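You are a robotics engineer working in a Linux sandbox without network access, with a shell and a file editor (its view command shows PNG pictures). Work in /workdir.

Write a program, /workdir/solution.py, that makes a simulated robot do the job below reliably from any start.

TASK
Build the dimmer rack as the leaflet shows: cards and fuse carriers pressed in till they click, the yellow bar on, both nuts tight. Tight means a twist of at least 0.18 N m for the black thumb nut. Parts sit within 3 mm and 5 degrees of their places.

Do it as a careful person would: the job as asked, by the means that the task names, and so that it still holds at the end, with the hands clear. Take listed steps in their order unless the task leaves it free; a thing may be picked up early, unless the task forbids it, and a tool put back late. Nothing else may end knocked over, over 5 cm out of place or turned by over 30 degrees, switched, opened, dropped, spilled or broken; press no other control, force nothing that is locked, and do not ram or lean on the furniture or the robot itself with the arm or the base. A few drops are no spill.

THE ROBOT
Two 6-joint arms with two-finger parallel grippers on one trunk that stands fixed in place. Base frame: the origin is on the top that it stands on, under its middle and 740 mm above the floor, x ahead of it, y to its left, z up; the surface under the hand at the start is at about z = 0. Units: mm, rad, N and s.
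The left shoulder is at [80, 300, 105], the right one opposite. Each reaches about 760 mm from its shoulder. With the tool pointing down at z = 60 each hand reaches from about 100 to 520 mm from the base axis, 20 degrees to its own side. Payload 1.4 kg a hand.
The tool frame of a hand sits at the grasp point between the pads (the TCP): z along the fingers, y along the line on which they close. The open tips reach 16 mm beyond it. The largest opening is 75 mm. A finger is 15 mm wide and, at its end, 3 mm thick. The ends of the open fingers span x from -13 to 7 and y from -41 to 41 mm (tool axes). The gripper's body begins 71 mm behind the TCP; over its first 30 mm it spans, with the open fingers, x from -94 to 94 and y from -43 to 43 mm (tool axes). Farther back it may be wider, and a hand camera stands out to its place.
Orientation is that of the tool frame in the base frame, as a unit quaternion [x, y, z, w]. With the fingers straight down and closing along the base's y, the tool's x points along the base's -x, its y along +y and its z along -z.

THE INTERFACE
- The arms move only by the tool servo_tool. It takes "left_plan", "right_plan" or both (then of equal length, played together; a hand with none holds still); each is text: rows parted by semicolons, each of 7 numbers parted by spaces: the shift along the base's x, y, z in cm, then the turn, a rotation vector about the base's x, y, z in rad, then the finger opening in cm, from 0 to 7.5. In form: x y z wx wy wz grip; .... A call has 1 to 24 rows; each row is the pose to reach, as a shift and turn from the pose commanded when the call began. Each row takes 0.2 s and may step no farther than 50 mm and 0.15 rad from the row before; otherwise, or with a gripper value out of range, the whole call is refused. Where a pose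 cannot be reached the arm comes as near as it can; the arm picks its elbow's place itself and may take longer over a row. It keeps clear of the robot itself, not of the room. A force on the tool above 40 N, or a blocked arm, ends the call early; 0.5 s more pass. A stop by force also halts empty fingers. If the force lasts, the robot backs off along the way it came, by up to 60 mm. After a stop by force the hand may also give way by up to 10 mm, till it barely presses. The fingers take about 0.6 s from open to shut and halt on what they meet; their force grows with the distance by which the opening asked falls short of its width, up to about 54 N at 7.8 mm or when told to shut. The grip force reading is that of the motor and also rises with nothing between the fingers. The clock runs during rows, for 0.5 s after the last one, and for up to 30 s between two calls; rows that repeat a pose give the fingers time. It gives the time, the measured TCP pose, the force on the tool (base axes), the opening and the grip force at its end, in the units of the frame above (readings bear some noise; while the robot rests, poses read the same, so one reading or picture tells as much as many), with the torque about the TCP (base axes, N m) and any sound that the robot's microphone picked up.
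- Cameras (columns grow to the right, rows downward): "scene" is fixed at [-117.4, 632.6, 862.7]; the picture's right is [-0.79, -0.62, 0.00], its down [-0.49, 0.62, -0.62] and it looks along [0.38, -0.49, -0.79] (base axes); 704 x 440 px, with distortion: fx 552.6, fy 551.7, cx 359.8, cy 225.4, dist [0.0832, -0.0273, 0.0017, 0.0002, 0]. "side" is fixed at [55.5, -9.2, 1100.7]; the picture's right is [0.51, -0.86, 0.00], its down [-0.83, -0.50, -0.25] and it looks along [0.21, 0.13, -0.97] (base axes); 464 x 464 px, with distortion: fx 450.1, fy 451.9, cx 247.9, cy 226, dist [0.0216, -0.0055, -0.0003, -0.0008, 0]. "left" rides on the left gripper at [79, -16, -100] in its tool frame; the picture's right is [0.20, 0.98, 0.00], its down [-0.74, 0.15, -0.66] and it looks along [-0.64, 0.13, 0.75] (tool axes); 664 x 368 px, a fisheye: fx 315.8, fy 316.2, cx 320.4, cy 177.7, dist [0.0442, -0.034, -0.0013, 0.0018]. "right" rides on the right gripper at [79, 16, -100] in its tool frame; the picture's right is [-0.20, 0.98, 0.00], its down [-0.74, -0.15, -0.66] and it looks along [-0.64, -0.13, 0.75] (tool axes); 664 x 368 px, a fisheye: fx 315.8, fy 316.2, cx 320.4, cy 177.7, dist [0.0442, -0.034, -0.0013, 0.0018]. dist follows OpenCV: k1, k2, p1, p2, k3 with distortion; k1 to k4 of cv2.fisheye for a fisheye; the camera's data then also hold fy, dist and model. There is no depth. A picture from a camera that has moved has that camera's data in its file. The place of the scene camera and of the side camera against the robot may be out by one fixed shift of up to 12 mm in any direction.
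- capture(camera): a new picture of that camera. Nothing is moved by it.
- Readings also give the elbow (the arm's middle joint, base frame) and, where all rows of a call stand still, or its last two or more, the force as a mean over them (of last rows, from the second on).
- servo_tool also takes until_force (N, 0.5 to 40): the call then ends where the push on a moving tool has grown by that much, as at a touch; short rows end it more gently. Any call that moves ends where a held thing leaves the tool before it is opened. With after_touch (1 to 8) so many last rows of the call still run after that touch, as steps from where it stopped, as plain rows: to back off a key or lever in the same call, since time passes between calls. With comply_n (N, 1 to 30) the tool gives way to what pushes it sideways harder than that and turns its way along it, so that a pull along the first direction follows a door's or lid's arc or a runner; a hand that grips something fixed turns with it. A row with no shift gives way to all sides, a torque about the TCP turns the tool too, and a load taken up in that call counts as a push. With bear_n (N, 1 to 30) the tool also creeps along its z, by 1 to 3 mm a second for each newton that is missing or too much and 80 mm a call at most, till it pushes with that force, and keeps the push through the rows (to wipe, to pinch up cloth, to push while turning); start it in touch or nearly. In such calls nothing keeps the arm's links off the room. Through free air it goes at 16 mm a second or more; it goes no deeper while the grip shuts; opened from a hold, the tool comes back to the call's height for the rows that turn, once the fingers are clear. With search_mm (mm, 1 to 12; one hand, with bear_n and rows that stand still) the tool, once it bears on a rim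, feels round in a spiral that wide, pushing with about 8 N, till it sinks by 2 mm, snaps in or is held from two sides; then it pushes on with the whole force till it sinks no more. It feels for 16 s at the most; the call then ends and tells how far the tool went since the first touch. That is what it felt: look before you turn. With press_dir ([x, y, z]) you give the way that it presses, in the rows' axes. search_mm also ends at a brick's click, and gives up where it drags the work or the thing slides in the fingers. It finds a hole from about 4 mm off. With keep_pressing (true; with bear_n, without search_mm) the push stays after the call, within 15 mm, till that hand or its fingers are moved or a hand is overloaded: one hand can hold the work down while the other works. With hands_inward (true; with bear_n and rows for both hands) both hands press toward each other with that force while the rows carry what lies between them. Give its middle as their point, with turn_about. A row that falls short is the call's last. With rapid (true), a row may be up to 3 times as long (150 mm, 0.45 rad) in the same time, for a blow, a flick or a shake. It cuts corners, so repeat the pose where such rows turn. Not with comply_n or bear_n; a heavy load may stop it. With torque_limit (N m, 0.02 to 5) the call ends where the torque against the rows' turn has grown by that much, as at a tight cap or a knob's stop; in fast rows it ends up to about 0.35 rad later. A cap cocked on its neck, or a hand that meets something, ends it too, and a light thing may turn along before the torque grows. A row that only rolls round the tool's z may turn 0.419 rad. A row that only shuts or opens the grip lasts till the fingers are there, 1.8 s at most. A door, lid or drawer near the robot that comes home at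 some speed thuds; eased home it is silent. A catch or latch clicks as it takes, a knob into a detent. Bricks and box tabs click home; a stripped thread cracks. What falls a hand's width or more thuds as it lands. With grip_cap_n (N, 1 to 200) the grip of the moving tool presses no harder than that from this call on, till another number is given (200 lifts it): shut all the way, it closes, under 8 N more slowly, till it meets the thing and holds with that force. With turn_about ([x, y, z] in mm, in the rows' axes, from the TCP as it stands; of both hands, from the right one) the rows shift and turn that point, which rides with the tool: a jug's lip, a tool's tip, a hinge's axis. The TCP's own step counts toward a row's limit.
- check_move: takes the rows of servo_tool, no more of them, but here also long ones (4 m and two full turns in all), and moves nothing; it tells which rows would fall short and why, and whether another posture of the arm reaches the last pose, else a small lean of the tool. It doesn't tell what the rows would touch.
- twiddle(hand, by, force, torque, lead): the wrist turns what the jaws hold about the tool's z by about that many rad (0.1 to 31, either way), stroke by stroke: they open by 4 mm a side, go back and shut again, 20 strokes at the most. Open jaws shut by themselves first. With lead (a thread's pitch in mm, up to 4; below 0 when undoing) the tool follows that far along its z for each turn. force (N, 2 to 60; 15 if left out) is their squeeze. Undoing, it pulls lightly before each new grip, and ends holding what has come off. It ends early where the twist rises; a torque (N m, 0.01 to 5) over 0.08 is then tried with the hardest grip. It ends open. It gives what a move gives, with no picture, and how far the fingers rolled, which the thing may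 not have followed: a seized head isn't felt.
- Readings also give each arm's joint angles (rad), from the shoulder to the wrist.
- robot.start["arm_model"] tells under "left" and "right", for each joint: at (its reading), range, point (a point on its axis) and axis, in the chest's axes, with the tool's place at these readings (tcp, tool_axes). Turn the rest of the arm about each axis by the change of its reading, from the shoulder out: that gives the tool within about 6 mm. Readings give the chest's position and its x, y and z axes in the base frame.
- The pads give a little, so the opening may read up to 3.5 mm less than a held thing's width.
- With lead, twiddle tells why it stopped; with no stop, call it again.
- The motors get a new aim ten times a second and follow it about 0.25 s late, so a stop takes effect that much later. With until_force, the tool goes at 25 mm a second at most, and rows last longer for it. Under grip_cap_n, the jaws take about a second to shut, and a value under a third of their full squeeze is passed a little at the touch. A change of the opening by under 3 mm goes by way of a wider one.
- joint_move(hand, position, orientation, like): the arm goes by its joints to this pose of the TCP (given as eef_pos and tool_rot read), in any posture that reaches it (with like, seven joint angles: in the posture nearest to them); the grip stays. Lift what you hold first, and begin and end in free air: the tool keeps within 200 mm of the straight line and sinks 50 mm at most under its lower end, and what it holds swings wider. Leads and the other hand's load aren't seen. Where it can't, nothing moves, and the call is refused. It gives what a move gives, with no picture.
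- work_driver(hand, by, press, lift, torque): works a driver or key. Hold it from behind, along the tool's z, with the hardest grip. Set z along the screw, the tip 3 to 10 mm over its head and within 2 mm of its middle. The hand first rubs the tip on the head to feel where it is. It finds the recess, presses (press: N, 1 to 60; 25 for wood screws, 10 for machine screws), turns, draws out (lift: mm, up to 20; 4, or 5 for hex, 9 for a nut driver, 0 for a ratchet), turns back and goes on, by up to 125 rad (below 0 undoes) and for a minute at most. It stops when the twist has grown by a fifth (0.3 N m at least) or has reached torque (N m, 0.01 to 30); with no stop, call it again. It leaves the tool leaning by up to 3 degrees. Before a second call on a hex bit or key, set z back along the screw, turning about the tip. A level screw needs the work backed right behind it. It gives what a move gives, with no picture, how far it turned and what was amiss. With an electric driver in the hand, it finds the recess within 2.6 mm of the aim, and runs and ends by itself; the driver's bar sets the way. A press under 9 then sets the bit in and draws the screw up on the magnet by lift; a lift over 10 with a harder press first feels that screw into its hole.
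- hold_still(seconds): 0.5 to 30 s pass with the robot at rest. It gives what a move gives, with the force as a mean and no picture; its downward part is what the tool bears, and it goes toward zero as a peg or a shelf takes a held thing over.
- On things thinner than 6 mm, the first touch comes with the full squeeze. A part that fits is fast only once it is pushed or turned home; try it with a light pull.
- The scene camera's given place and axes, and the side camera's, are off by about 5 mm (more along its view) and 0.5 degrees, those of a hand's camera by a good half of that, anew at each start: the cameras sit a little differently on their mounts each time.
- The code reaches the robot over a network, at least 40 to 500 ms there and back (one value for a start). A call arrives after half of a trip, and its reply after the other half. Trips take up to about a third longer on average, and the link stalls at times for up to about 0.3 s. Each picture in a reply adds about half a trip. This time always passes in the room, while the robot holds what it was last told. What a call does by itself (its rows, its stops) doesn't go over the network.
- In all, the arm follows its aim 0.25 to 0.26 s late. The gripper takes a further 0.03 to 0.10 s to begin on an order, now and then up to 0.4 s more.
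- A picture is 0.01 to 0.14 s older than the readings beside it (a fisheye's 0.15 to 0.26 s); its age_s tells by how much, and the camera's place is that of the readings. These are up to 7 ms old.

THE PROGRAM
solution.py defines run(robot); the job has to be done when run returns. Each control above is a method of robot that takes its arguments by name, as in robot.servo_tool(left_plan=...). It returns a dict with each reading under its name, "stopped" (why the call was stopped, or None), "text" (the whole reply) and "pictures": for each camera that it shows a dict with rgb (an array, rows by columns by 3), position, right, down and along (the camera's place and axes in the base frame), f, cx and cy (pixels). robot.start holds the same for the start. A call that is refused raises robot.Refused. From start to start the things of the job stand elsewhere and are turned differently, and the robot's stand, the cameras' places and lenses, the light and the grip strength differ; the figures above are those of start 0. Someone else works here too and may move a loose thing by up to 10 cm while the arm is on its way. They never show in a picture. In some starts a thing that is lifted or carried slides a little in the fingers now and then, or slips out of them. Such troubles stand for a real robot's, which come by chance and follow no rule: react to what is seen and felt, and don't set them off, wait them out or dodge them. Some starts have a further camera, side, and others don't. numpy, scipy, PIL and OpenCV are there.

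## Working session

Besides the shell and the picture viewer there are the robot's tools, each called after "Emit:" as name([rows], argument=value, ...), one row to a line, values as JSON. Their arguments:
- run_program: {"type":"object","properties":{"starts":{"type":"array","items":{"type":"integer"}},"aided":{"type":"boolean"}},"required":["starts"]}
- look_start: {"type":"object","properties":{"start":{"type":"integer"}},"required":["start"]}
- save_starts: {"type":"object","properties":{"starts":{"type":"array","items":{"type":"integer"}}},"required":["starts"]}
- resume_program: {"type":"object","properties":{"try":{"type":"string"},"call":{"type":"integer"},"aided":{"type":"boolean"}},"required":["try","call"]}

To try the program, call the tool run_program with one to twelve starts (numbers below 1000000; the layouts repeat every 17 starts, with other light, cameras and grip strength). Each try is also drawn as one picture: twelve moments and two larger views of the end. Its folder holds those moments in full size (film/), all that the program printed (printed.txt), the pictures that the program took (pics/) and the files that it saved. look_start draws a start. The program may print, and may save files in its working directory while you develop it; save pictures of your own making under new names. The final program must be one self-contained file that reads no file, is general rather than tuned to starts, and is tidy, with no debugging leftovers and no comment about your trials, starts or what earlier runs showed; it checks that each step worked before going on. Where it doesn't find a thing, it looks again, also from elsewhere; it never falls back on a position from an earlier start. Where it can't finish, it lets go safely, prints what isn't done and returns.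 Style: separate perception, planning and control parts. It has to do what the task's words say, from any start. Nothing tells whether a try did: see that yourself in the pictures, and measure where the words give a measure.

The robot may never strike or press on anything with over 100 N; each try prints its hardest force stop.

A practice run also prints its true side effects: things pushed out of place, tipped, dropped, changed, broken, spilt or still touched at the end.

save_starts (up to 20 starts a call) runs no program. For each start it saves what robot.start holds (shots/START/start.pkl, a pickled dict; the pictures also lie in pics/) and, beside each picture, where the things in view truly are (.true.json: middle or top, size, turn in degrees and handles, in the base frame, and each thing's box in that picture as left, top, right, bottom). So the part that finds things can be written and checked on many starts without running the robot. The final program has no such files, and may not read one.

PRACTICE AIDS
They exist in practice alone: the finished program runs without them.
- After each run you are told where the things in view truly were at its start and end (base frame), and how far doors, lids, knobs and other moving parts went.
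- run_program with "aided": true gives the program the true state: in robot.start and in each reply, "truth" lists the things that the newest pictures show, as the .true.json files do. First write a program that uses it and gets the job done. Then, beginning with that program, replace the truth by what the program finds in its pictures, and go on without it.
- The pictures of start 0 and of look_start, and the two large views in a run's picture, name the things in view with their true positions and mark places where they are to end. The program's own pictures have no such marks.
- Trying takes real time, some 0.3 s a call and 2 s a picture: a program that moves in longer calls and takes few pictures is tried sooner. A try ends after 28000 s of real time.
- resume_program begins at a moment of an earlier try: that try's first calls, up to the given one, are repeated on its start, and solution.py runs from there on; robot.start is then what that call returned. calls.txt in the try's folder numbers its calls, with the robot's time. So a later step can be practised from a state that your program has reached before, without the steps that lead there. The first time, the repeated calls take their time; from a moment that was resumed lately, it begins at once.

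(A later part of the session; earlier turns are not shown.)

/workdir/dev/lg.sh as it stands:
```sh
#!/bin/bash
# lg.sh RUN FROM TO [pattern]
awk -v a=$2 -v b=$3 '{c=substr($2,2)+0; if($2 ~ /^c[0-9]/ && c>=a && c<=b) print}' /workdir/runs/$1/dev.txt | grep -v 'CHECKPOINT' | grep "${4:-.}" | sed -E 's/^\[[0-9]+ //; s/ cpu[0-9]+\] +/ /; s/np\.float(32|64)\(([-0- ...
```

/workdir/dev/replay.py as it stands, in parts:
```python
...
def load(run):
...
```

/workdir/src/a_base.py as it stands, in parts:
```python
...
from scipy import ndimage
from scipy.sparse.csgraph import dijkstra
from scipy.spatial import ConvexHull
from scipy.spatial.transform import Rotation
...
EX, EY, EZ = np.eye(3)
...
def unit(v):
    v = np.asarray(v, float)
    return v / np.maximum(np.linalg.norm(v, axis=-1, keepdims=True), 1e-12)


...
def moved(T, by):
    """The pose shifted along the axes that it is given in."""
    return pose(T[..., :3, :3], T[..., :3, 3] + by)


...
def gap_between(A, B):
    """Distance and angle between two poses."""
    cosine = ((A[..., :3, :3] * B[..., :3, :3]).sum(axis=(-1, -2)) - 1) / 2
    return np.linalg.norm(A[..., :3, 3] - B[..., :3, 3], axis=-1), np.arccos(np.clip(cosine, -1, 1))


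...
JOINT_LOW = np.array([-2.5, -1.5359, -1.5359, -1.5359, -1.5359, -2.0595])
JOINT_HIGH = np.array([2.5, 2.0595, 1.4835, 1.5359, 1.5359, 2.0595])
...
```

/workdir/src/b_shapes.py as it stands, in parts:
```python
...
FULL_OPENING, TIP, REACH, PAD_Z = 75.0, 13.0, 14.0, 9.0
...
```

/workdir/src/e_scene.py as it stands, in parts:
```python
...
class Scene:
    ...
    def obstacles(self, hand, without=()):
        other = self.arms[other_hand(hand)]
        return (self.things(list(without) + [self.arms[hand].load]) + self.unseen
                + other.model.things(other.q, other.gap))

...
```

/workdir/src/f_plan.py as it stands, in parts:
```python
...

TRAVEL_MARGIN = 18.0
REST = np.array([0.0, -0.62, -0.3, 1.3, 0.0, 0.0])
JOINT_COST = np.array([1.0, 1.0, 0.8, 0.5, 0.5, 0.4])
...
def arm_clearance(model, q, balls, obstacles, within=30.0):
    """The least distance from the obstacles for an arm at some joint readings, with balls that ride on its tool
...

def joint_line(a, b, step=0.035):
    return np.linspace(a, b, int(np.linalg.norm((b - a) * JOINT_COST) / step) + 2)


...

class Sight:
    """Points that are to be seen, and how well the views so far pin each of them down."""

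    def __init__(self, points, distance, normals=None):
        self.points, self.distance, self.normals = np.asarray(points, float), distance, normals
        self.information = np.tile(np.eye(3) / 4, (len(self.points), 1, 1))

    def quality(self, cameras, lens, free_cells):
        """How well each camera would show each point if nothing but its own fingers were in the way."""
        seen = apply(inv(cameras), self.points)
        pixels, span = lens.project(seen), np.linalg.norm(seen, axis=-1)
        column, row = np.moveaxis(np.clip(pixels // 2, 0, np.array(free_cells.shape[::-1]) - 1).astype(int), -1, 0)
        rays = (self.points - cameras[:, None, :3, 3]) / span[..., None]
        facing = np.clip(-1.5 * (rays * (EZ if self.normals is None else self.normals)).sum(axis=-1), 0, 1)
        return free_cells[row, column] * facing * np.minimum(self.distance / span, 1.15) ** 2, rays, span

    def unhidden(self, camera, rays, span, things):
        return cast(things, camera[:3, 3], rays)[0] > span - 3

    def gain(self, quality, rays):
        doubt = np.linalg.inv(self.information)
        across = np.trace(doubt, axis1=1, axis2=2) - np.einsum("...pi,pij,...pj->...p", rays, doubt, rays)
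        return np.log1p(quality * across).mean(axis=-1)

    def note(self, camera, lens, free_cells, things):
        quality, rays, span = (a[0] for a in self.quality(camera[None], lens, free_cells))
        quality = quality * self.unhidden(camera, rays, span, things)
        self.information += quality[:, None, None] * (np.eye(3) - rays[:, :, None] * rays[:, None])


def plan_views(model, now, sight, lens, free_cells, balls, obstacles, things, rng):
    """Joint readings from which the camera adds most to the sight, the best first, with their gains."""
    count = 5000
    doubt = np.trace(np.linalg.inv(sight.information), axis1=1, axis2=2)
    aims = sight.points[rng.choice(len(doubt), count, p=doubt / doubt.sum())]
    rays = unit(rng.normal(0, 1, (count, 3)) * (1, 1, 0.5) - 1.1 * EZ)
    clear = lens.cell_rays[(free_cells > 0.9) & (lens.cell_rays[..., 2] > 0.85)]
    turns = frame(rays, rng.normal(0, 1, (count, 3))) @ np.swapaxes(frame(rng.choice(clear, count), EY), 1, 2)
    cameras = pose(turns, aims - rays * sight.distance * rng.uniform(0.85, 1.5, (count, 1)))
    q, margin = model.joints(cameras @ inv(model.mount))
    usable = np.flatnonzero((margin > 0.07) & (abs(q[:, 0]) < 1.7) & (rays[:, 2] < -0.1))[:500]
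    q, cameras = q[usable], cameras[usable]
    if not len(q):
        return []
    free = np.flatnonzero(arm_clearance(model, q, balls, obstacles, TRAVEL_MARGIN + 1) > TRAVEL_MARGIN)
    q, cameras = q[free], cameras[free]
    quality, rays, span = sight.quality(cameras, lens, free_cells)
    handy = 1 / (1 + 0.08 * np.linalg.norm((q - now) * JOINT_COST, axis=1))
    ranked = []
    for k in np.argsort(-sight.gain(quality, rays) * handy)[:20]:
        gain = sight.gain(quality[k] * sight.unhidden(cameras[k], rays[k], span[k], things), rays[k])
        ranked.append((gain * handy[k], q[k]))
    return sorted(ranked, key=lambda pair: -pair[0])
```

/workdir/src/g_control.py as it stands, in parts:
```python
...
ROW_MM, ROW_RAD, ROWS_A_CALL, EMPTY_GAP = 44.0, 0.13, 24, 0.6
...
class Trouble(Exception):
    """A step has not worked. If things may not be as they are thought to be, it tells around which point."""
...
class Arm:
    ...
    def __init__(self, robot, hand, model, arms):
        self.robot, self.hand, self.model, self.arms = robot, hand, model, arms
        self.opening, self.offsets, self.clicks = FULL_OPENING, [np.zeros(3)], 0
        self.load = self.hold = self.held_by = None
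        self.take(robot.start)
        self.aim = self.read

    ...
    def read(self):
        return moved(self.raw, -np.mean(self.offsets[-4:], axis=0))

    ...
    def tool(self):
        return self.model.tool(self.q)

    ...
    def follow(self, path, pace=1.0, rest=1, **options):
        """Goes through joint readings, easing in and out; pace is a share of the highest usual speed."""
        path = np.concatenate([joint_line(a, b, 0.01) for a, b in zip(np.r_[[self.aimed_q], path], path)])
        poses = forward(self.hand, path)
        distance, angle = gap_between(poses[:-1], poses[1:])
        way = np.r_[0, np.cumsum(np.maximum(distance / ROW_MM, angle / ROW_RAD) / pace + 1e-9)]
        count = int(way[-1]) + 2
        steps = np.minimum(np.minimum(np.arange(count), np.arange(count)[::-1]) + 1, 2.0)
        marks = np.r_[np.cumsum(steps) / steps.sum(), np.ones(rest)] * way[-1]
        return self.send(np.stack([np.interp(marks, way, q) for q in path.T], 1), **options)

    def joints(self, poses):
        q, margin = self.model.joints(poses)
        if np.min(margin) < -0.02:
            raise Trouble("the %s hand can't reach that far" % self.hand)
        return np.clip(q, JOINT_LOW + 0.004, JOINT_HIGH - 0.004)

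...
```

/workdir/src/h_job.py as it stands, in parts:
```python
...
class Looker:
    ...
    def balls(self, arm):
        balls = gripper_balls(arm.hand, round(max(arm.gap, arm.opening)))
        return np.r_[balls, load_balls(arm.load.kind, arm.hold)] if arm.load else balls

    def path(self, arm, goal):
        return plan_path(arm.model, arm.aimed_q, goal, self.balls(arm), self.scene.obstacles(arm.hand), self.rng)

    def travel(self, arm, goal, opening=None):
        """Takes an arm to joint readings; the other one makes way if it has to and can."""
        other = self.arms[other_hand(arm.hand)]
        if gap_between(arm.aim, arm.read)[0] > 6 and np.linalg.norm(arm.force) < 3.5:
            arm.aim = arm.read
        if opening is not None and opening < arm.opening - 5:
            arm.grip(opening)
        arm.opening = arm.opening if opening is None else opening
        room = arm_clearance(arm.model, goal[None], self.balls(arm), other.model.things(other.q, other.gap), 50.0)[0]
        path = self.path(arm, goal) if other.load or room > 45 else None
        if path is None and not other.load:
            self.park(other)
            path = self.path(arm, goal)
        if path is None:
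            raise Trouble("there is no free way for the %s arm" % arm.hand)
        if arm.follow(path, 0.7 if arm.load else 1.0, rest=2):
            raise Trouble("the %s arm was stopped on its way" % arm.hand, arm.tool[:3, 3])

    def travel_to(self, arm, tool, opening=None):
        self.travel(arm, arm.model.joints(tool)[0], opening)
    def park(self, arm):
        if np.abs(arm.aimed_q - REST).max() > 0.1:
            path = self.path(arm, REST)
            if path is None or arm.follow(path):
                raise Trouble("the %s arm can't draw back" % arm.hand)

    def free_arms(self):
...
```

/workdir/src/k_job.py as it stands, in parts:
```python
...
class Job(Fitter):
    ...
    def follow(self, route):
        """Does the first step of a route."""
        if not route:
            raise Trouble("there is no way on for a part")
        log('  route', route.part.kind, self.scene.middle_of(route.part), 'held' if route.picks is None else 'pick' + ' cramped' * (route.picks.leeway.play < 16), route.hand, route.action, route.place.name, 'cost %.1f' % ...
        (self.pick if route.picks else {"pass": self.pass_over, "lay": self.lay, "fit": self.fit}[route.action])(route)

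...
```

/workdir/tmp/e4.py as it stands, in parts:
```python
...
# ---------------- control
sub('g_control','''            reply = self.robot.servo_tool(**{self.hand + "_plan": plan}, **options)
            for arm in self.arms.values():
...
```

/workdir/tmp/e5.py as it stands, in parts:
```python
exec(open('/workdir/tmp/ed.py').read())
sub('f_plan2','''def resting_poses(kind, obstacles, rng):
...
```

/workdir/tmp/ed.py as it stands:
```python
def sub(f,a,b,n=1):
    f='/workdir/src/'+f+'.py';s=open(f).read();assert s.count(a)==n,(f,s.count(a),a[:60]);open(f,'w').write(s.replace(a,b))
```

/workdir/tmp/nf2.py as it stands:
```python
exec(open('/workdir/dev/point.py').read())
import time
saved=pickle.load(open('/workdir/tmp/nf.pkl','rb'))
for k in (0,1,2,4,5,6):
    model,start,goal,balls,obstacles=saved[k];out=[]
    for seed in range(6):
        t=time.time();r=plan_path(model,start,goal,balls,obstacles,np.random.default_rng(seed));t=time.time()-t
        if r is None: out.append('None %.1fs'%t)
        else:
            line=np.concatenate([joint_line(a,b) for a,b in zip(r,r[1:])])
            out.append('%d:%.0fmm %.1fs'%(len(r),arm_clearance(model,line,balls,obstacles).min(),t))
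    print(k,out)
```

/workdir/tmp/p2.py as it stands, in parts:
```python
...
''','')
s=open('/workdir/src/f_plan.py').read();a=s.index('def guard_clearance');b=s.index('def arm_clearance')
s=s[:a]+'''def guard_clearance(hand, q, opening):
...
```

```bash
cd /workdir; cat > tmp/e1.py <<'E'
exec(open('/workdir/tmp/ed.py').read())
s=open('/workdir/src/f_plan.py').read()
a=s.index('def joint_line');b=s.index('class Sight')
new='''def joint_distance(a, b):
    return np.linalg.norm((b - a) * JOINT_COST, axis=-1)


def joint_line(a, b, step=0.035):
    return np.linspace(a, b, int(joint_distance(a, b) / step) + 2)


def plan_path(model, start, goal, balls, obstacles, rng, margin=TRAVEL_MARGIN):
    """Joint readings along a way that keeps clear by a margin, or by half of it if need be.
    Near its ends it may be as tight as they are. None if no way is found."""
    ends = np.array([start, goal])
    end_room, end_tools = arm_clearance(model, ends, balls, obstacles, margin + 2), model.tool(ends)

    def free_part(a, b):
        """The line from a to b as far as it is free, and whether that is all of it."""
        line = joint_line(a, b)
        away = [np.add(*np.multiply(gap_between(model.tool(line), T), [[1], [80]])) for T in end_tools]
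        enough = np.min([room - 1.5 + 0.12 * distance for room, distance in zip(end_room, away)], axis=0)
        tight = arm_clearance(model, line, balls, obstacles, needed + 1) < np.minimum(needed, enough)
        return line[:np.argmax(np.r_[tight, True])], not tight.any()

    def stations(count):
        """Free joint readings, some between the ends and drawn back, some above either end; the nearest first."""
        share = np.clip(rng.uniform(-0.4, 1.4, (count, 1)), 0, 1)
        between = start + share * (goal - start) + rng.uniform(0.1, 1.2, (count, 1)) * (
            rng.normal(0, 0.25, (count, 6)) / JOINT_COST + (0, -0.4, -0.15, 0, 0, 0))
        lifts = rng.uniform(15, 130, (count // 4, 1, 1)) * (EZ + rng.normal(0, 0.3, (count // 4, 2, 3)))
        above = model.joints(moved(end_tools, lifts).reshape(-1, 4, 4))[0]
        q = np.clip(np.r_[between, above], JOINT_LOW + 0.08, JOINT_HIGH - 0.08)
        q = q[model.joints(model.tool(q))[1] > 0.02]
        q = q[arm_clearance(model, q, balls, obstacles, needed + 1) > needed]
        return q[np.argsort(joint_distance(start, q) + joint_distance(q, goal))]

    def grow(ways, target):
        """Carries the nearest of some ways on towards a target. Gives it, and whether it has got there."""
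        way = min(ways, key=lambda way: joint_distance(way[-1], target))
        line, arrived = free_part(way[-1], target)
        if arrived or len(line) > 6:
            way = way + [line[-1 if arrived else -4]]
            ways.append(way)
        return way, arrived

    def shortened(way):
        if len(way) < 3:
            return way
        skip = next((k for k in range(len(way) - 1, 1, -1) if free_part(way[0], way[k])[1]), 1)
        return way[:1] + shortened(way[skip:])

    needed, forward_ways, backward_ways = margin, [[start]], [[goal]]
    if free_part(start, goal)[1]:
        return ends
    for needed in margin * np.array([1, 1, 1, 0.8, 0.65, 0.5, 0.5, 0.5]):
        for target in stations(16):
            there, back = grow(forward_ways, target)[0], grow(backward_ways, target)[0]
            if free_part(there[-1], back[-1])[1]:
                return np.array(shortened(there + back[::-1]))
    return None


'''
s=s[:a]+new+s[b:]
s=s.replace("np.linalg.norm((q - now) * JOINT_COST, axis=1)","joint_distance(now, q)")
open('/workdir/src/f_plan.py','w').write(s)
sub('a_base','from scipy.sparse.csgraph import dijkstra\n','')
E
python3 tmp/e1.py; sed -i "s/out.append('%d:%.0fmm %.1fs'%(len(r),/out.append('%d:%.1f:%.0fmm %.1fs'%(len(r),joint_distance(r[1:],r[:-1]).sum()\/joint_distance(start,goal),/" tmp/nf2.py;  python3 tmp/nf2.py; grep -n dijkstra src/*
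```

```text
0 ['5:1.4:10mm 0.4s', '6:1.6:10mm 0.7s', '4:1.3:10mm 0.4s', '5:1.3:10mm 0.5s', '4:1.4:10mm 0.6s', '4:1.2:10mm 0.4s']
1 ['5:1.5:15mm 0.2s', '5:1.4:15mm 0.3s', '5:1.3:15mm 0.2s', '4:1.2:15mm 0.2s', '4:1.3:15mm 0.2s', '5:1.2:15mm 0.3s']
2 ['4:1.7:15mm 0.2s', '5:1.5:15mm 0.2s', '4:1.4:15mm 0.2s', '4:1.6:15mm 0.2s', '4:1.5:15mm 0.3s', '5:1.6:15mm 0.3s']
4 ['4:1.2:15mm 0.1s', '4:1.3:15mm 0.2s', '4:1.2:15mm 0.1s', '5:1.2:15mm 0.1s', '4:1.4:15mm 0.2s', '4:1.4:15mm 0.2s']
5 ['4:1.4:15mm 0.2s', '4:1.2:15mm 0.2s', '4:1.4:15mm 0.3s', '4:1.2:15mm 0.2s', '4:1.5:15mm 0.3s', '3:1.6:15mm 0.4s']
6 ['4:1.3:15mm 0.2s', '4:1.3:15mm 0.5s', '4:1.3:15mm 0.3s', '4:1.1:15mm 0.2s', '4:1.3:15mm 0.3s', '4:1.5:15mm 0.5s']
```

```bash
cd /workdir; W=260 dev/lg.sh 022_start48 22 28 | grep -v found; cat > tmp/s48.py <<'E'
exec(open('/workdir/dev/point.py').read())
D=pickle.load(open('/workdir/runs/022_start48/dev.pkl','rb'))
for n in (22,23,24,25,26):
    name,kw,rep=D['calls'][n];print(n+1,name,rep.get('left_joint angles'),rep.get('left_eef_pos'),rep.get('left_elbow'),rep['stopped'])
for n in (0,20,23,26,30,40):
    for t in D['calls'][n][2].get('truth') or []:
        if 'triac' in t['name'] and t['centre'][0]<150: print(n,t)
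E
python3 tmp/s48.py; grep -n "blocked" runs/0*/dev.txt | cut -c1-260 | head -20
```

```text
c22 v7 look left share 0.81 off [ 1.86 -2.34 -0.26 -0.25 -0.43 -0.23]
c23 v7 left {'19} t 62.8 F [0.29, -0.43, 0.6] Mz 0.03 gap 75.0 0.0 
c24 v8 look left share 0.90 off [ 0.83 -0.69 1.31 -0.46 0.08 0.1 ]
c25 v8 left {'12} t 66.0 F [0.3, 0.3, -0.2] Mz -0.02 gap 75.0 0.1 stopped in row 11 (left hand): the arm was blocked (upper arm on something outside) {'the left upper arm leant on something, up to 35 N': ''}
c26 v8 left {'24} t 71.4 F [-0.33, 0.92, -0.91] Mz 0.01 gap 75.0 0.1 
c27 v9 look left share 0.78 off [-1.65 1.38 0.42 0.14 0.16 0.04]
c28 v9 left {'24} t 77.3 F [-0.3, 1.7, -0.7] Mz 0.01 gap 75.0 0.1 
23 servo_tool [1.286, 0.579, 0.0, 0.85, 1.166, 1.396, 1.569] [135.8, -218.0, 223.0] [106.0, 142.2, 325.9] None
24 capture None None None None
25 servo_tool [0.927, -0.506, 0.0, 2.025, 1.353, 1.058, 1.021] [67.4, 99.4, 208.9] [-4.9, 386.1, 335.8] stopped in row 11 (left hand): the arm was blocked (upper arm on something outside); the commanded pose is now the measured one
26 servo_tool [1.152, -0.129, 0.0, 1.662, 1.309, 1.679, -1.361] [233.2, 60.7, 209.5] [53.9, 313.2, 366.9] None
27 capture None None None None
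0 {'name': 'triac card', 'centre': [107.0, 190.0, 61.0], 'size': [26.0, 112.0, 100.0], 'yaw': -136.0, 'tilt': 3, 'foot_top_z': [10.0, 112.0]}
20 {'name': 'triac card', 'centre': [101.0, 187.0, 60.0], 'size': [26.0, 112.0, 100.0], 'yaw': 179.0, 'tilt': 4, 'foot_top_z': [9.0, 112.0]}
23 {'name': 'triac card', 'centre': [101.0, 187.0, 60.0], 'size': [26.0, 112.0, 100.0], 'yaw': 179.0, 'tilt': 4, 'foot_top_z': [9.0, 112.0]}
26 {'name': 'triac card', 'centre': [100.0, 187.0, 60.0], 'size': [26.0, 112.0, 100.0], 'yaw': 178.0, 'tilt': 5, 'foot_top_z': [8.0, 112.0]}
30 {'name': 'triac card', 'centre': [100.0, 187.0, 60.0], 'size': [26.0, 112.0, 100.0], 'yaw': 176.0, 'tilt': 4, 'foot_top_z': [8.0, 112.0]}
40 {'name': 'triac card', 'centre': [100.0, 186.0, 59.0], 'size': [26.0, 112.0, 100.0], 'yaw': 175.0, 'tilt': 5, 'foot_top_z': [5.0, 113.0]}
runs/007_start14/dev.txt:14:[71 c21 v7 cpu2]     servo_tool left {'left_plan': 18} t 52.9 F [1.1, -0.8, -0.5] gap 75.0 0.0 stopped in row 12 (left hand): the arm was blocked (upper arm on something outside); the commanded pose is now the measured one {'the lef
runs/013_start2/dev.txt:20:F 28 t 242.2 d [-0.8 -0.1 -6.6] [ 1.21 -1.31  1.37] F [0.6, 2.9, -1.1] [2.81, 3.04, 26.18] M [-0.14, 0.06, -0.29] gap 11.2 stopped in row 7 (right hand): the arm was blocked; the commanded pose is now the measured one {'stops so far'
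runs/020_start0/dev.txt:1083:[2578 c616 v167 cpu105]     servo_tool right {'right_plan': 15} t 1356.4 F [0.9, -1.1, 0.5] Mz 0.07 gap 31.6 0.0 stopped in row 3 (right hand): the arm was blocked (forearm on something outside); the commanded pose is now the measu
runs/020_start1/dev.txt:258:[779 c161 v51 cpu40]     servo_tool left {'left_plan': 8} t 407.2 F [2.37, -3.83, 15.37] Mz 0.03 gap 11.4 58.8 stopped in row 8 (left hand): the arm was blocked; the commanded pose is now the measured one 
runs/020_start1/dev.txt:380:[1063 c226 v72 cpu46]     servo_tool right {'right_plan': 9} t 543.3 F [8.11, 2.24, 8.77] Mz 0.01 gap 11.2 58.6 stopped in row 9 (right hand): the arm was blocked; the commanded pose is now the measured one 
runs/020_start1/dev.txt:412:[1157 c243 v78 cpu47]     servo_tool right {'right_plan': 9} t 582.0 F [4.6, 2.74, 10.64] Mz 0.0 gap 11.2 58.9 stopped in row 9 (right hand): the arm was blocked; the commanded pose is now the measured one 
runs/020_start1/dev.txt:446:[1260 c261 v84 cpu48]     servo_tool right {'right_plan': 9} t 623.6 F [9.3, 3.28, 11.98] Mz -0.04 gap 11.4 59.0 stopped in row 9 (right hand): the arm was blocked; the commanded pose is now the measured one 
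runs/020_start1/dev.txt:480:[1359 c279 v90 cpu49]     servo_tool right {'right_plan': 9} t 665.6 F [6.3, 2.17, 13.6] Mz 0.01 gap 11.2 58.4 stopped in row 9 (right hand): the arm was blocked; the commanded pose is now the measured one 
runs/020_start1/dev.txt:524:[1481 c303 v98 cpu51]     servo_tool right {'right_plan': 9} t 721.0 F [7.86, 1.64, 11.1] Mz 0.02 gap 11.2 59.3 stopped in row 9 (right hand): the arm was blocked; the commanded pose is now the measured one 
runs/020_start11/dev.txt:792:[1536 c472 v121 cpu81]     servo_tool right {'right_plan': 8} t 954.5 F [6.94, 0.68, 10.58] Mz 0.01 gap 11.1 55.1 stopped in row 8 (right hand): the arm was blocked; the commanded pose is now the measured one {'heard': 'snap'}
runs/020_start3/dev.txt:223:[629 c140 v44 cpu34]     servo_tool right {'right_plan': 8} t 297.4 F [1.57, 3.17, 20.4] Mz 0.0 gap 11.4 56.2 stopped in row 8 (right hand): the arm was blocked; the commanded pose is now the measured one 
runs/020_start5/dev.txt:186:[678 c140 v47 cpu55]     servo_tool left {'left_plan': 8} t 373.6 F [2.75, -1.08, 14.72] Mz 0.03 gap 10.9 54.3 stopped in row 8 (left hand): the arm was blocked; the commanded pose is now the measured one {'heard': 'snap'}
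runs/020_start7/dev.txt:171:[446 c114 v33 cpu32]     servo_tool left {'left_plan': 8} t 262.0 F [3.64, -1.42, 15.0] Mz 0.01 gap 11.1 53.8 stopped in row 8 (left hand): the arm was blocked; the commanded pose is now the measured one {'heard': 'snap'}
runs/022_start48/dev.txt:19:[101 c25 v8 cpu5]     servo_tool left {'left_plan': 12} t 66.0 F [0.3, 0.3, -0.2] Mz -0.02 gap 75.0 0.1 stopped in row 11 (left hand): the arm was blocked (upper arm on something outside); the commanded pose is now the measured one 
```

```bash
cd /workdir; ls shots/14 shots/14/pics 2>/dev/null; python3 - <<'E'
import cv2,glob,json
f=glob.glob('/workdir/shots/14/pics/*scene.png')[0]
t=json.load(open(f.replace('.png','.true.json')))
t=t if isinstance(t,list) else t.get('things',t)
for x in t:
    if 'triac' in x['name']: print(x)
im=cv2.imread(f);cv2.imwrite('/workdir/tmp/a.png',cv2.resize(im[150:400,150:550],None,fx=3,fy=3,interpolation=cv2.INTER_CUBIC))
E
```

```text
shots/14:
pics
start.pkl

shots/14/pics:
000_left.json
000_left.png
000_left.true.json
000_right.json
000_right.png
000_right.true.json
000_scene.json
000_scene.png
000_scene.true.json
000_side.json
000_side.png
000_side.true.json
{'name': 'triac card', 'centre': [107.0, 190.0, 61.0], 'size': [26.0, 112.0, 100.0], 'yaw': -136.0, 'tilt': 2, 'foot_top_z': [10.0, 112.0], 'box': [288, 320, 309, 402]}
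{'name': 'triac card', 'centre': [320.0, -226.0, 60.0], 'size': [26.0, 112.0, 100.0], 'yaw': -90.0, 'tilt': 2, 'foot_top_z': [10.0, 111.0], 'box': [350, 127, 400, 179]}
{'name': 'triac card', 'centre': [452.0, -7.0, 19.0], 'size': [26.0, 112.0, 100.0], 'yaw': 95.0, 'tilt': 90, 'foot_top_z': [4.0, 33.0], 'box': [221, 167, 284, 217]}
```

View /workdir/tmp/a.png

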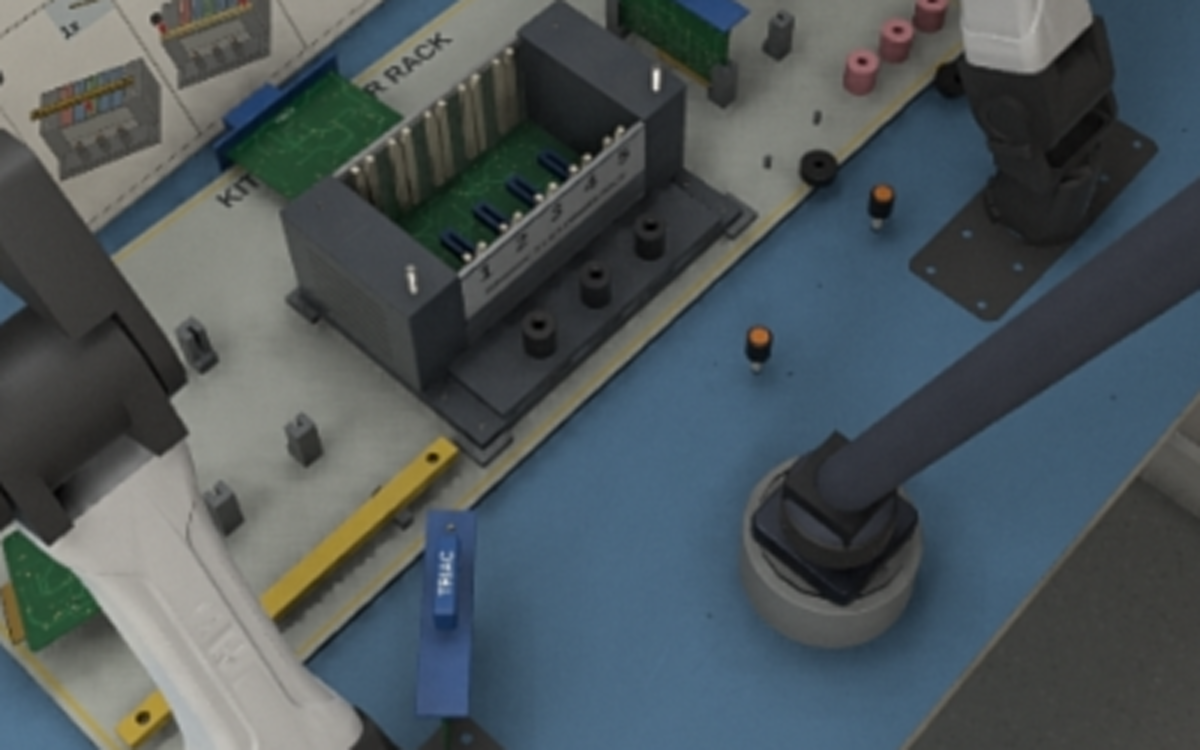

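```bash
cd /workdir; cat > tmp/e1.py <<'E'
exec(open('/workdir/tmp/ed.py').read())
sub('h_job','''        return plan_path(arm.model, arm.aimed_q, goal, self.balls(arm), self.scene.obstacles(arm.hand), self.rng)
''','''        """A free way to some joint readings, or None. If the arm was stopped on its last way, a wider one."""
        for margin in (WIDE_MARGIN, TRAVEL_MARGIN)[not arm.wary:]:
            path = plan_path(arm.model, arm.aimed_q, goal, self.balls(arm), self.scene.obstacles(arm.hand),
                             self.rng, margin)
            if path is not None:
                return path
        return None

    def drive(self, arm, path):
        """Takes an arm along a way. If it is stopped there, it goes back a little."""
        if path is None:
            raise Trouble("there is no free way for the %s arm" % arm.hand)
        arm.wary = arm.follow(path, 0.7 if arm.load else 1.0, rest=2)
        if arm.wary:
            spot, line = arm.tool[:3, 3], np.concatenate([joint_line(a, b) for a, b in zip(path, path[1:])])
            arm.follow(line[joint_distance(arm.q, line).argmin()::-1][:8], 0.5)
            raise Trouble("the %s arm was stopped on its way" % arm.hand, spot)
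''')
sub('h_job','''        if path is None:
            raise Trouble("there is no free way for the %s arm" % arm.hand)
        if arm.follow(path, 0.7 if arm.load else 1.0, rest=2):
            raise Trouble("the %s arm was stopped on its way" % arm.hand, arm.tool[:3, 3])

    def travel_to''','''        self.drive(arm, path)

    def travel_to''')
sub('h_job','''            path = self.path(arm, REST)
            if path is None or arm.follow(path):
                raise Trouble("the %s arm can't draw back" % arm.hand)
''','''            self.drive(arm, self.path(arm, REST))
''')
sub('f_plan','TRAVEL_MARGIN = 18.0','TRAVEL_MARGIN, WIDE_MARGIN = 18.0, 48.0')
sub('f_plan','rng, margin=TRAVEL_MARGIN):','rng, margin):')
sub('g_control','''        self.opening, self.offsets, self.clicks = FULL_OPENING, [np.zeros(3)], 0
''','''        self.opening, self.offsets, self.clicks, self.wary = FULL_OPENING, [np.zeros(3)], 0, False
''')
sub('g_control','''        """Goes through joint readings, easing in and out; pace is a share of the highest usual speed."""''','''        """Goes through joint readings, easing in and out and at corners; pace is a share of the highest usual speed."""''')
sub('g_control','''        way = np.r_[0, np.cumsum(np.maximum(distance / ROW_MM, angle / ROW_RAD) / pace + 1e-9)]
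''','''        heading = np.pad(unit(np.diff(path, axis=0) * JOINT_COST), ((1, 1), (0, 0)))
        corner = np.clip(0.8 - (heading[2:] * heading[:-2]).sum(axis=1), 0, 1) * heading[2:].any(axis=1) * heading[:-2].any(axis=1)
        way = np.r_[0, np.cumsum(np.maximum(distance / ROW_MM, angle / ROW_RAD) / pace + corner + 1e-9)]
''')
E
python3 tmp/e1.py; W=200 dev/lg.sh 022_start48 553 665 "route\|TROUBLE\|gripped\|drag\|locate nut\|again\|found\|confirm"
```

```text
c553 v143 gripped nut width 26.0 gap 14.6 off [-0.23 1.9 -0.71 -0.74 -0.16 -0.24]
c555 v143 TROUBLE the fingers didn't get the nut 
c562 v146 locate nut gain 1.13 share 0.50 cells 465 by [-0.12 0.42 0.62 0.38 0.4 -0.43]
c562 v146 route nut [-162.58 -308.95 10.13] pick right fit nut 2 cost 5.1 w26@[ 0. 0. 10.] z[ 0. 0. -1.] x[-1. 0. 0.] False [ -68. -104.5 133. ]
c565 v147 locate nut gain 1.37 share 0.49 cells 312 by [-0.89 -0.7 -0.05 -0.22 -0.12 -0.52]
c572 v147 gripped nut width 26.0 gap 14.6 off [-0.16 0.61 0.28 -0.25 0.05 -0.05]
c574 v147 TROUBLE the fingers didn't get the nut 
c581 v150 locate nut gain 1.46 share 0.45 cells 451 by [ 0.42 0.05 -4.3 0.06 -7.85 1.38]
c581 v150 TROUBLE no nut can be taken up 
c589 v153 locate nut gain 1.80 share 0.69 cells 294 by [-1.59 -1.23 5.23 -6.19 7.59 -2.55]
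c589 v153 route nut [-165.44 -310.73 10.22] pick right fit nut 2 cost 8.2 w26@[ 0. 0. 10.] z[-0.1 0. -1. ] x[-1. 0. 0.1] False [ -67.66 -105.76 132.91]
c593 v154 locate nut gain 1.96 share 0.69 cells 176 by [-0.98 -0.82 0.05 0.24 -0.27 1.78]
c598 v154 gripped nut width 26.0 gap 14.6 off [-0.94 3.38 0.8 -0.85 0.03 0.21]
c600 v154 TROUBLE the fingers didn't get the nut 
c607 v157 locate nut gain 1.19 share 0.50 cells 436 by [-1.06 -0.31 0.64 3.3 3.13 0.29]
c607 v157 route nut [-167.62 -311.68 10.75] pick right lay nut 2 cost 6.9 w26@[ 0. 0. 11.] z[-0.5 0. -0.9] x[-0.9 0. 0.5] False [ 0.31 -412.44 19.53]
c610 v158 locate nut gain 0.93 share 0.50 cells 440 by [-0.49 0.32 0.06 -1.22 0.52 -1.03]
c614 v158 gripped nut width 26.0 gap 14.3 off [-1.81 4.74 -1.9 -1.33 -0.28 0.28]
c616 v158 TROUBLE the fingers didn't get the nut 
c623 v161 locate nut gain 1.61 share 0.59 cells 432 by [ 4.92 3.93 -1.36 -1.37 -2.1 2.04]
c623 v161 drag nut [-162.88 -307.77 9.49] right [ 0. 0. -1.] [ -9.55 -54.16 0. ]
c627 v162 locate nut gain 1.31 share 0.42 cells 447 by [ 0.13 -0.73 0.28 -0.13 1.23 -1.15]
c631 v162 dragged [ -9.48 -51.21 -7.08] [ -9.55 -54.16 0. ] F [ 0.1 0. -0.2] ('black', [165.0, -353.0, 13.0], -79.0, 90)
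c641 v165 locate nut gain -2.40 share 0.11 cells 414 by [ 0.44 -0.18 0.27 -0.02 0.07 -0.08]
c649 v169 found nut [-160.68 -319.28 14.61] tilt 143 gain 1.69 share 0.64
c649 v169 route nut [-160.68 -319.28 14.61] pick right pass nut 2 cost 8.1 w26@[1. 0. 9.] z[-0.7 0. 0.7] x[ 0.7 -0. 0.7] w26@[-0. 0. 10.] z[-0.3 0. -1. ] x[ 1. 0. -0.3] [-114.89 -68.15 306.09]
c652 v170 locate nut gain 1.34 share 0.48 cells 235 by [-0.1 0.53 -0.69 -0.2 0.65 -0.24]
c657 v170 gripped nut width 26.0 gap 24.4 off [-0.58 -0.15 1.15 -0.39 0.01 -0.31]
c659 v171 route nut [-159.35 -318.35 52.01] held right pass nut 2 cost 6.4 w26@[-1. -0. 9.] z[0.6 0.4 0.7] x[-0.6 -0.4 0.7] w26@[ 1. 0. 11.] z[-0.9 0. -0.5] x[ 0.5 0. -0.9] [ 62.94 67.58 301.86]
c661 v172 locate nut gain 2.29 share 0.30 cells 238 by [ 1.17 0.5 0.66 -0.27 0.32 -0.02]
c661 v172 again nut gain 2.06 share 0.88 cells 414 by [ 2.84 1.52 4.42 30.57 -53.2 -1.23]
c661 v172 TROUBLE the nut has slid in the fingers 
c661 v172 route nut [ 68.67 76.55 290.08] held right lay nut 2 cost 5.2 w26@[-1. -0. 13.] z[ 0.9 0.3 -0.3] x[0.3 0.1 1. ] False [ -13.7 -311.98 40.83]
c663 v173 locate nut gain 2.28 share 0.89 cells 416 by [ 1.09 0.28 1.36 -0.45 0.54 -0. ]
```

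```bash
cd /workdir; cat src/d_find.py; sed -n 184,199p src/b_shapes.py; W=200 dev/lg.sh 022_start48 0 552 "nut" | head -20; W=200 dev/lg.sh 022_start48 661 700 "route\|TROUBLE\|gripped\|drag\|locate nut\|again\|found\|confirm"
```

```text
# =====================================================================================
# Perception, part 3: finding the loose parts in several views at once
# =====================================================================================

# The colour that gives each kind away, and where on the part it lies.
MARKS = {"control card": (GREEN, (6, 0, 84)), "power card": (RED, (6, 0, 84)), "triac card": (BLUE, (6, 0, 84)),
         "bar": (YELLOW, (0, 0, 7)), "fuse carrier": (BLACK, (0, 0, 31)), "nut": (BLACK, (0, 0, 9))}
SKINS = {kind: [Skin(body, step * (1.0 if body.radius > 30 else 0.4)) for step in (14.0, 6.0)]
         for kind, body in SHAPES.items()}
FLOOR = [(FIXTURE, ORIGIN), (ROOM, ORIGIN)]


def above_floor(points):
    on_board = (abs(points[..., 0]) < 148) & (abs(points[..., 1]) < 378)
    return points[..., 2] - BOARD_TOP * on_board


def find_leaflet(clues, rng):
    """The pose of the leaflet on its stand behind the board, by its white page against the mat."""
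    page = Skin(LEAFLET, 16.0, lambda points, normals, areas: (normals[:, 0] < -0.5) & (points[:, 2] < 90))
    page.colours[:] = BOARD

    def placement(states):
        return pose(axis_turn(2, states[:, 2]), np.c_[states[:, :2], np.zeros(len(states))])

    def score(states):
        return sum(clue.weigh(page, inv(clue.view.camera) @ placement(states))[0] for clue in clues)

    guesses = np.array([(x, y, 0.0) for x in range(250, 331, 20) for y in range(-200, 201, 25)])
    rounds = [(3, 20, 1.0), (1, 40, 0.7), (1, 40, 0.5), (1, 40, 0.3)]
    return placement(evolve(score, guesses, np.add, np.array([10, 15, 0.05]), rounds, rng)[0])[0]


def shown_best(clues, point, count):
    """The views that have a point nearest and in plain sight."""
    around = point + np.r_[np.eye(3), -np.eye(3)[:2], [(0, 0, 0)]] * 12.0
    marks = []
    for clue in clues:
        cell, span = clue.cells(*apply(inv(clue.view.camera), around).T)
        marks.append(((span < clue.depth.ravel()[cell] + 4) / np.maximum(span, 200) ** 2).sum())
    return [clues[k] for k in np.argsort(marks)[::-1][:count] if marks[k] > 0]


def support(kind, poses, clues, fine=1):
    """How much better the views are explained with such a part at each of the poses, and over how many cells."""
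    weighed = [clue.weigh(SKINS[kind][fine], inv(clue.view.camera) @ poses) for clue in clues]
    return np.sum(weighed, axis=0) if clues else np.zeros((2, len(poses)))


def seeds(clues, colour, low, high, tried):
    """The places within a box at which most views show a colour that nothing known explains."""
    step = 6.0 if colour == BLACK else 8.0
    grid = np.float32(np.stack(np.meshgrid(*map(np.arange, low, high, [step] * 3), indexing="ij"), axis=-1))
    points, total, weights = grid.reshape(-1, 3), 0.0, 1.0
    for clue in clues:
        to_camera = np.float32(inv(clue.view.camera))
        cell, span = clue.cells(*(to_camera[:3, :3] @ points.T + to_camera[:3, 3:]))
        weight = (span < clue.depth.ravel()[cell] + 4) * np.minimum(350 / span, 1) ** 2
        gain = np.maximum(clue.gain(cell, colour), clue.gain(cell, ORANGE) if colour == BLACK else -1.5)
        total, weights = total + weight * np.maximum(gain, -1.5), weights + weight
    in_rack = (abs(points[:, 0] - SLOT_X) < 56) & (abs(points[:, 1]) < 120) & (points[:, 2] < GUIDE_TOP - 10)
    total = ndimage.uniform_filter((total / weights * ~in_rack).reshape(grid.shape[:3]), 2)
    peaks = np.flatnonzero((total == ndimage.maximum_filter(total, 5)) & (total > 0.25))
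    return [point for point in points[peaks[np.argsort(-total.ravel()[peaks])]] - step / 2
            if all(np.linalg.norm(point - old) > 10 for old in tried)]


def starts_at(kind, seed, rng):
    """All ways in which a part might lie with its mark at a place."""
    mark = np.array(MARKS[kind][1], float)
    if kind == "bar":
        turns = axis_turn(2, np.arange(60) * math.pi / 60)[:, None] @ axis_turn(1, np.arange(2) * math.pi / 2)
        return (pose(turns.reshape(-1, 1, 3, 3), seed)
                @ pose(p=np.outer(np.arange(-100, 101, 25), EY) - mark)).reshape(-1, 4, 4)
    turns = Rotation.random(1500 if kind in CARDS else 150, rng).as_matrix()
    poses = pose(np.r_[turns, axis_turn(2, np.arange(12) * math.pi / 6)], seed) @ shift(*-mark)
    return poses[np.argsort(abs(above_floor(apply(poses, SHAPES[kind].corners)).min(axis=1) - 2))[:700]]


def unlike(kind, poses, count):
    """The first few poses that differ clearly from all before them."""
    axes = poses[:, :3, 2:3] if kind in ROUND else poses[:, :3, :3]
    kept = []
    for k in range(len(poses)):
        if len(kept) < count and all((axes[k] * axes[j]).sum(axis=0).min() < 0.93 for j in kept):
            kept.append(k)
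    return poses[kept]


def search_poses(kind, starts, clues, rng, resting=True):
    """A few unlike poses, near those given, that explain the views well."""
    body, mark = SHAPES[kind], np.array(MARKS[kind][1], float)
    probes, size = body.corners[ConvexHull(body.corners).vertices], np.ptp(body.corners, axis=0)

    def score(poses, fine=0):
        height = above_floor(apply(poses, probes)).min(axis=1) * resting
        gain, cells = support(kind, poses, clues, fine)
        return gain - cells * (0.1 * np.maximum(-height - 1.5, 0) + 0.05 * np.clip(height - 1.5, 0, 3))

    def vary(poses, steps):
        pivot = mark + rng.uniform(0, 1.3) * (body.middle - mark)
        return poses @ shift(*pivot) @ small(steps) @ shift(*-pivot)

    spread = np.r_[2.5 + 0.04 * size, np.minimum(20 / np.maximum(np.roll(size, 1), np.roll(size, 2)), 0.3)]
    poses = unlike(kind, evolve(score, starts, vary, spread, [(40, 10, 1.0)], rng)[0], 14)
    poses = evolve(score, poses, vary, spread, [(14, 16, 0.9), (10, 20, 0.7), (7, 24, 0.6), (7, 24, 0.4)], rng)[0]
    return evolve(lambda poses: score(poses, 1), unlike(kind, poses, 3), vary, spread,
                  [(3, 16, 0.4), (3, 16, 0.3), (3, 16, 0.2), (2, 20, 0.15)], rng)[0]


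def slid_poses(kind, T, pads, across, clues, rng):
    """A few unlike poses into which a held part may have slid or turned between the pads, and that explain
    the views well. Across the pads it may be out by so much."""
    spread, tied = np.array([4, across, 4, 0.02, 0.12, 0.02]), [1, 3, 5]

    def poses(states):
        return pads @ small(states) @ inv(pads) @ T

    def score(states):
        gain, cells = support(kind, poses(states), clues)
        return gain - 0.04 * cells * ((states / spread)[:, tied] ** 2).sum(axis=1)

    starts = rng.normal(0, 1, (300, 6)) * spread
    starts[120:, 4] = rng.uniform(-math.pi, math.pi, 180)
    rounds = [(24, 12, 0.8), (16, 16, 0.5), (12, 16, 0.3), (12, 16, 0.15)]
    return unlike(kind, poses(evolve(score, starts, np.add, spread, rounds, rng)[0]), 3)


def flipped(kind, T):
    """The pose of a round part turned end for end about its grip, in which it looks much the same."""
    return T @ shift(*MARKS[kind][1]) @ spin(EX, math.pi) @ shift(*np.negative(MARKS[kind][1]))


def guesses_at(kind, seed, clues, others, rng):
    if not clues:
        return []
    poses = search_poses(kind, starts_at(kind, seed, rng), clues, rng)
    if kind in ROUND:
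        upright = shift(*apply(poses[0], MARKS[kind][1]) * (1, 1, 0))
        poses = np.r_[poses, [flipped(kind, poses[0]), moved(upright, -above_floor(upright[:3, 3]) * EZ)]]
    return [Guess(kind, T, clues, others) for T in poses]


class Guess:
    """A part as some views suggest it: fitted to their edges, and rated by these and by their colours."""

    def __init__(self, kind, T, clues, others, spring=None, rest=None, reaches=(6, 4, 2.5, 2)):
        self.kind, self.body, self.clues = kind, SHAPES[kind], clues
        spring = spring_at(self.body.middle, 4.0, 0.15) if spring is None else spring
        self.T, self.share, information = fit_pose(
            self.body, T, [clue.view for clue in clues[:5]], FLOOR + others, reaches, spring, rest)
        self.information = information + spring
        self.weigh()

    def weigh(self):
        gain, self.cells = support(self.kind, self.T[None], self.clues)[:, 0]
        self.gain = gain / (self.cells + 10)
        self.merit = (self.gain + 0.3) * self.share ** 1.5 * self.cells ** 0.25

    @property
    def sound(self):
        """Whether it is good enough to be believed on its own."""
        return self.gain > 0.7 and self.share > (0.63 if self.kind in ROUND else 0.55)

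    @property
    def likely(self):
        """Whether it is good enough to be believed where such a part is expected."""
        return self.gain > 0.4 and self.share > 0.35 or self.gain > -0.1 and self.share > 0.6


def find_parts(clues, wanted, known, low, high, rng):
    """Finds as many parts of each kind as are wanted within a box, the plainest first."""
    found, wanted, others = [], dict(wanted), list(known)
    for clue in clues:
        clue.explain(known)
    for kinds in (CARDS + ("bar",), ("fuse carrier", "nut")):
        tried = []
        for _ in range(3):
            guesses = []
            for colour in sorted({MARKS[kind][0] for kind in kinds if wanted.get(kind)}):
                rivals = [kind for kind in kinds if MARKS[kind][0] == colour]
                top = np.minimum(high, (high[0], high[1], 70 if colour == BLACK else 130))
                count = sum(wanted.get(kind, 0) for kind in rivals) + 2
                for seed in seeds(clues, colour, low, top, tried if colour == BLACK else [])[:count]:
                    tried.append(seed)
                    guesses += [guess for kind in rivals
                                for guess in guesses_at(kind, seed, shown_best(clues, seed, 7), others, rng)]
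            DEBUG.append([(g.kind, apply(g.T, g.body.middle).round(), round(np.degrees(np.arccos(g.T[2, 2]))), round(g.gain, 2), round(g.share, 2), round(g.cells), round(g.merit, 1)) for g in guesses])  # DEV
            while guesses:
                best = max(guesses, key=lambda guess: guess.merit * guess.sound)
                guesses = [guess for guess in guesses if guess is not best and guess.sound]
                if best.sound and wanted.get(best.kind):
                    found.append(best)
                    wanted[best.kind] -= 1
                    others.append((best.body, best.T))
                    for clue in clues:
                        clue.explain(others)
                    for guess in guesses:
                        guess.weigh()
            if not any(wanted.get(kind) for kind in kinds):
                break
    return found
DEBUG = []  # DEV
SHAPES = {
    "power card": Body(card_solids(RED, ((-34, -2), (30, 58), 12.5, BLUE), ((6, 32), (38, 50), 12, BLACK))),
    "control card": Body(card_solids(GREEN, ((-36, 36), (22, 62), 4, ANY))),
    "triac card": Body(card_solids(BLUE, ((-31, -9), (39, 61), 11, ORANGE), ((-30, -10), (22, 30), 9, YELLOW),
                                   ((7, 33), (35, 60), 11, BLACK))),
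    "fuse carrier": Body([cylinder(0, 0, 7.8, (22, 39.9), BLACK), cylinder(0, 0, 6.4, (39.9, 40), ORANGE),
                          cylinder(0, 0, 3.15, (5.5, 22), METAL, sides=12),
                          cylinder(0, 0, 3.15, (0, 5.5), ANY, sides=12, traced=False)], edge_step=2.5),
    "nut": Body([cylinder(0, 0, 12.8, (5, 14.95), BLACK, sides=20), cylinder(0, 0, 7, (0.05, 5), BLACK, sides=12),
                 cylinder(0, 0, 3.3, (0, 15), HOLE, sides=12)], edge_step=2.5),
    "bar": Body([box((-7, 7), (-118, 118), (0, 10), YELLOW)]
                + [cylinder(0, y, 3.5, (-0.05, 10.05), HOLE, sides=12) for _, y in STUDS]),
}
CARDS, ROUND = ("power card", "control card", "triac card"), ("fuse carrier", "nut")
KIT = {"control card": 1, "power card": 1, "triac card": 3, "bar": 1, "fuse carrier": 3, "nut": 2}

c52 v18 found nut [-146.24 -180.31 15.92] tilt 1 gain 1.92 share 0.94
c52 v18 found nut [-162.2 -308.71 9.4 ] tilt 8 gain 1.53 share 0.64
c374 v109 strays [('nut', 1.95, 275), ('fuse carrier', 1.49, 315)]
c440 v128 route nut [-146.24 -180.31 15.92] pick right fit nut 1 cost 1.1 w26@[-0. 0. 10.] z[-0.3 0. -1. ] x[ 1. 0. -0.3] False [-68.67 102. 132.66]
c444 v129 locate nut gain 2.04 share 0.87 cells 404 by [ 0.02 0.1 -0.26 -0.09 -0.14 0.26]
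c444 v129 strays [('nut', 2.08, 404), ('nut', 0.0, 0)]
c448 v129 gripped nut width 26.0 gap 24.4 off [ 1.14 -0.01 0.76 0.11 0.05 0.07]
c450 v130 locate nut gain 2.33 share 0.83 cells 354 by [ 1.35 0.24 0.12 -0.61 2.09 -0.01]
c450 v130 route nut [-145.78 -181.91 53.09] held right fit nut 1 cost 0.4 w26@[-1. -0. 9.] z[ 0.3 0.1 -1. ] x[-0.9 -0.2 -0.3] False [-68.11 100.52 131.91]
c454 v132 locate nut gain 1.90 share 0.79 cells 586 by [ 1.03 -0.08 0.45 1.02 -2.64 -0.01]
c457 v134 locate nut gain 2.12 share 0.82 cells 564 by [ 0.29 0.14 -0.78 0.18 -0.01 0.07]
c460 v136 locate nut gain 2.11 share 0.82 cells 561 by [-0.08 0.41 0.31 0.42 -0.33 0.05]
c464 v138 locate nut gain 2.03 share 0.78 cells 564 by [-0.35 -0.48 0.28 -0.15 0.61 -0.02]
c464 v138 nut seen 0.34 6.10
c468 v140 locate nut gain 1.99 share 0.86 cells 623 by [-0.11 -0.06 0.13 -0. 0.77 -0.12]
c468 v140 confirm nut 1 True (0.06, 6.12) False ('black', [257.0, 69.0, 127.0], -63.0, 0)
c543 v142 locate nut gain 1.87 share 0.81 cells 438 by [ 0.71 -0.8 -0.77 0.41 0.16 -0.01]
c543 v142 confirm nut 1 True (1.11, -0.76) False ('black', [257.0, 69.0, 121.0], -95.0, 0)
c543 v142 route nut [-162.2 -308.71 9.4 ] pick right fit nut 2 cost 2.4 w26@[ 0. 0. 10.] z[-0.1 0. -1. ] x[-1. 0. 0.1] False [ -67.66 -105.76 132.91]
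c546 v143 locate nut gain 1.84 share 0.57 cells 436 by [-0.16 -0.67 0.16 -0.1 1.06 -0.06]
c661 v172 locate nut gain 2.29 share 0.30 cells 238 by [ 1.17 0.5 0.66 -0.27 0.32 -0.02]
c661 v172 again nut gain 2.06 share 0.88 cells 414 by [ 2.84 1.52 4.42 30.57 -53.2 -1.23]
c661 v172 TROUBLE the nut has slid in the fingers 
c661 v172 route nut [ 68.67 76.55 290.08] held right lay nut 2 cost 5.2 w26@[-1. -0. 13.] z[ 0.9 0.3 -0.3] x[0.3 0.1 1. ] False [ -13.7 -311.98 40.83]
c663 v173 locate nut gain 2.28 share 0.89 cells 416 by [ 1.09 0.28 1.36 -0.45 0.54 -0. ]
c669 v174 locate nut gain 0.20 share 0.18 cells 393 by [ 0.28 -0.75 0.09 -0.29 0.28 0.24]
c669 v174 again nut gain 2.10 share 0.75 cells 407 by [ 1.16 -2.45 -10.11 25.43 -22.29 -49.67]
c669 v174 route nut [ -8.94 -314.43 19.21] pick right fit nut 2 cost 0.7 w26@[-1. 0. 8.] z[-0.3 0. -1. ] x[ 1. 0. -0.3] False [ -68. -106.57 130.73]
c671 v175 locate nut gain 2.34 share 0.83 cells 389 by [ 0.99 1. -3.4 4.82 -0.35 2.68]
c678 v175 gripped nut width 26.0 gap 24.4 off [-0.14 -0.62 -0.24 0.07 0.05 -0.17]
c680 v176 locate nut gain 2.34 share 0.83 cells 356 by [-0.64 -0.26 -1.05 2.36 -0.23 -0.02]
c680 v176 route nut [ -10.6 -313.92 52.4 ] held right fit nut 2 cost 0.4 w26@[1. 0. 9.] z[-0. -0.3 -1. ] x[-0. 1. -0.3] False [ -68.68 -107.91 131.34]
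c685 v178 locate nut gain 2.19 share 0.79 cells 447 by [ 0.36 2.96 1.47 -0.27 -0.13 0.01]
c688 v180 locate nut gain 2.16 share 0.79 cells 449 by [ 0.22 -1.11 -0.3 -0.65 -0.34 0.02]
c691 v182 locate nut gain 2.15 share 0.88 cells 451 by [-0.1 -0.02 -0.23 -0.31 -0.24 0.03]
c695 v184 locate nut gain 2.04 share 0.87 cells 450 by [-0.1 0.2 -0.07 -0.13 0.21 0.01]
c699 v186 locate nut gain 2.02 share 0.90 cells 487 by [ 0.12 0.07 0.4 0.28 -0.53 0.02]
c699 v186 confirm nut 2 True (0.05, 6.40) False ('black', [257.0, -139.0, 127.0], -60.0, 0)
```

```bash
cd /workdir; cat tmp/v5.py; python3 tmp/v5.py nut 40 022_start48:142,143,144,145,146,147,148,149,150,151,152,153,166,167,168,169
```

```text
exec(open('/workdir/dev/replay.py').read())
# v5.py WORD HALF RUN:view,view ...   crops round the nearest part of a kind, plain and with outline
ims=[];word=sys.argv[1];half=int(sys.argv[2])
for a in sys.argv[3:]:
    run,nums=a.split(':');sc,views,D=load(run)
    for n in map(int,nums.split(',')):
        v=views[n];v.camera=v.camera0;after=views[min(n+1,len(views)-1)]
        tool=sc.models[v.hand].tool(v.stances[v.hand][0])
        k=min((k for k in range(len(v.parts)) if word in v.parts[k][0]),key=lambda k:np.linalg.norm(apply(v.parts[k][1],SHAPES[v.parts[k][0]].middle)-tool[:3,3]))
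        th=[(SHAPES[a],T) for a,T in v.parts];s=150/half
        c=v.lens.project(apply(inv(v.camera),apply(th[k][1],th[k][0].middle)))
        for t in ([],[th[k]]):
            im=draw(v,t,[x for j,x in enumerate(th) if j!=k],sc=s,gamma=.8,flip=False)
            im=cv2.getRectSubPix(im,(300,300),tuple(float(x) for x in (c+.5)*s))[::-1,::-1].copy();cv2.putText(im,'%s %d %s'%(run[9:],n,v.hand),(5,20),0,.6,(0,255,255),2);ims.append(im)
sheet(ims,6)
```

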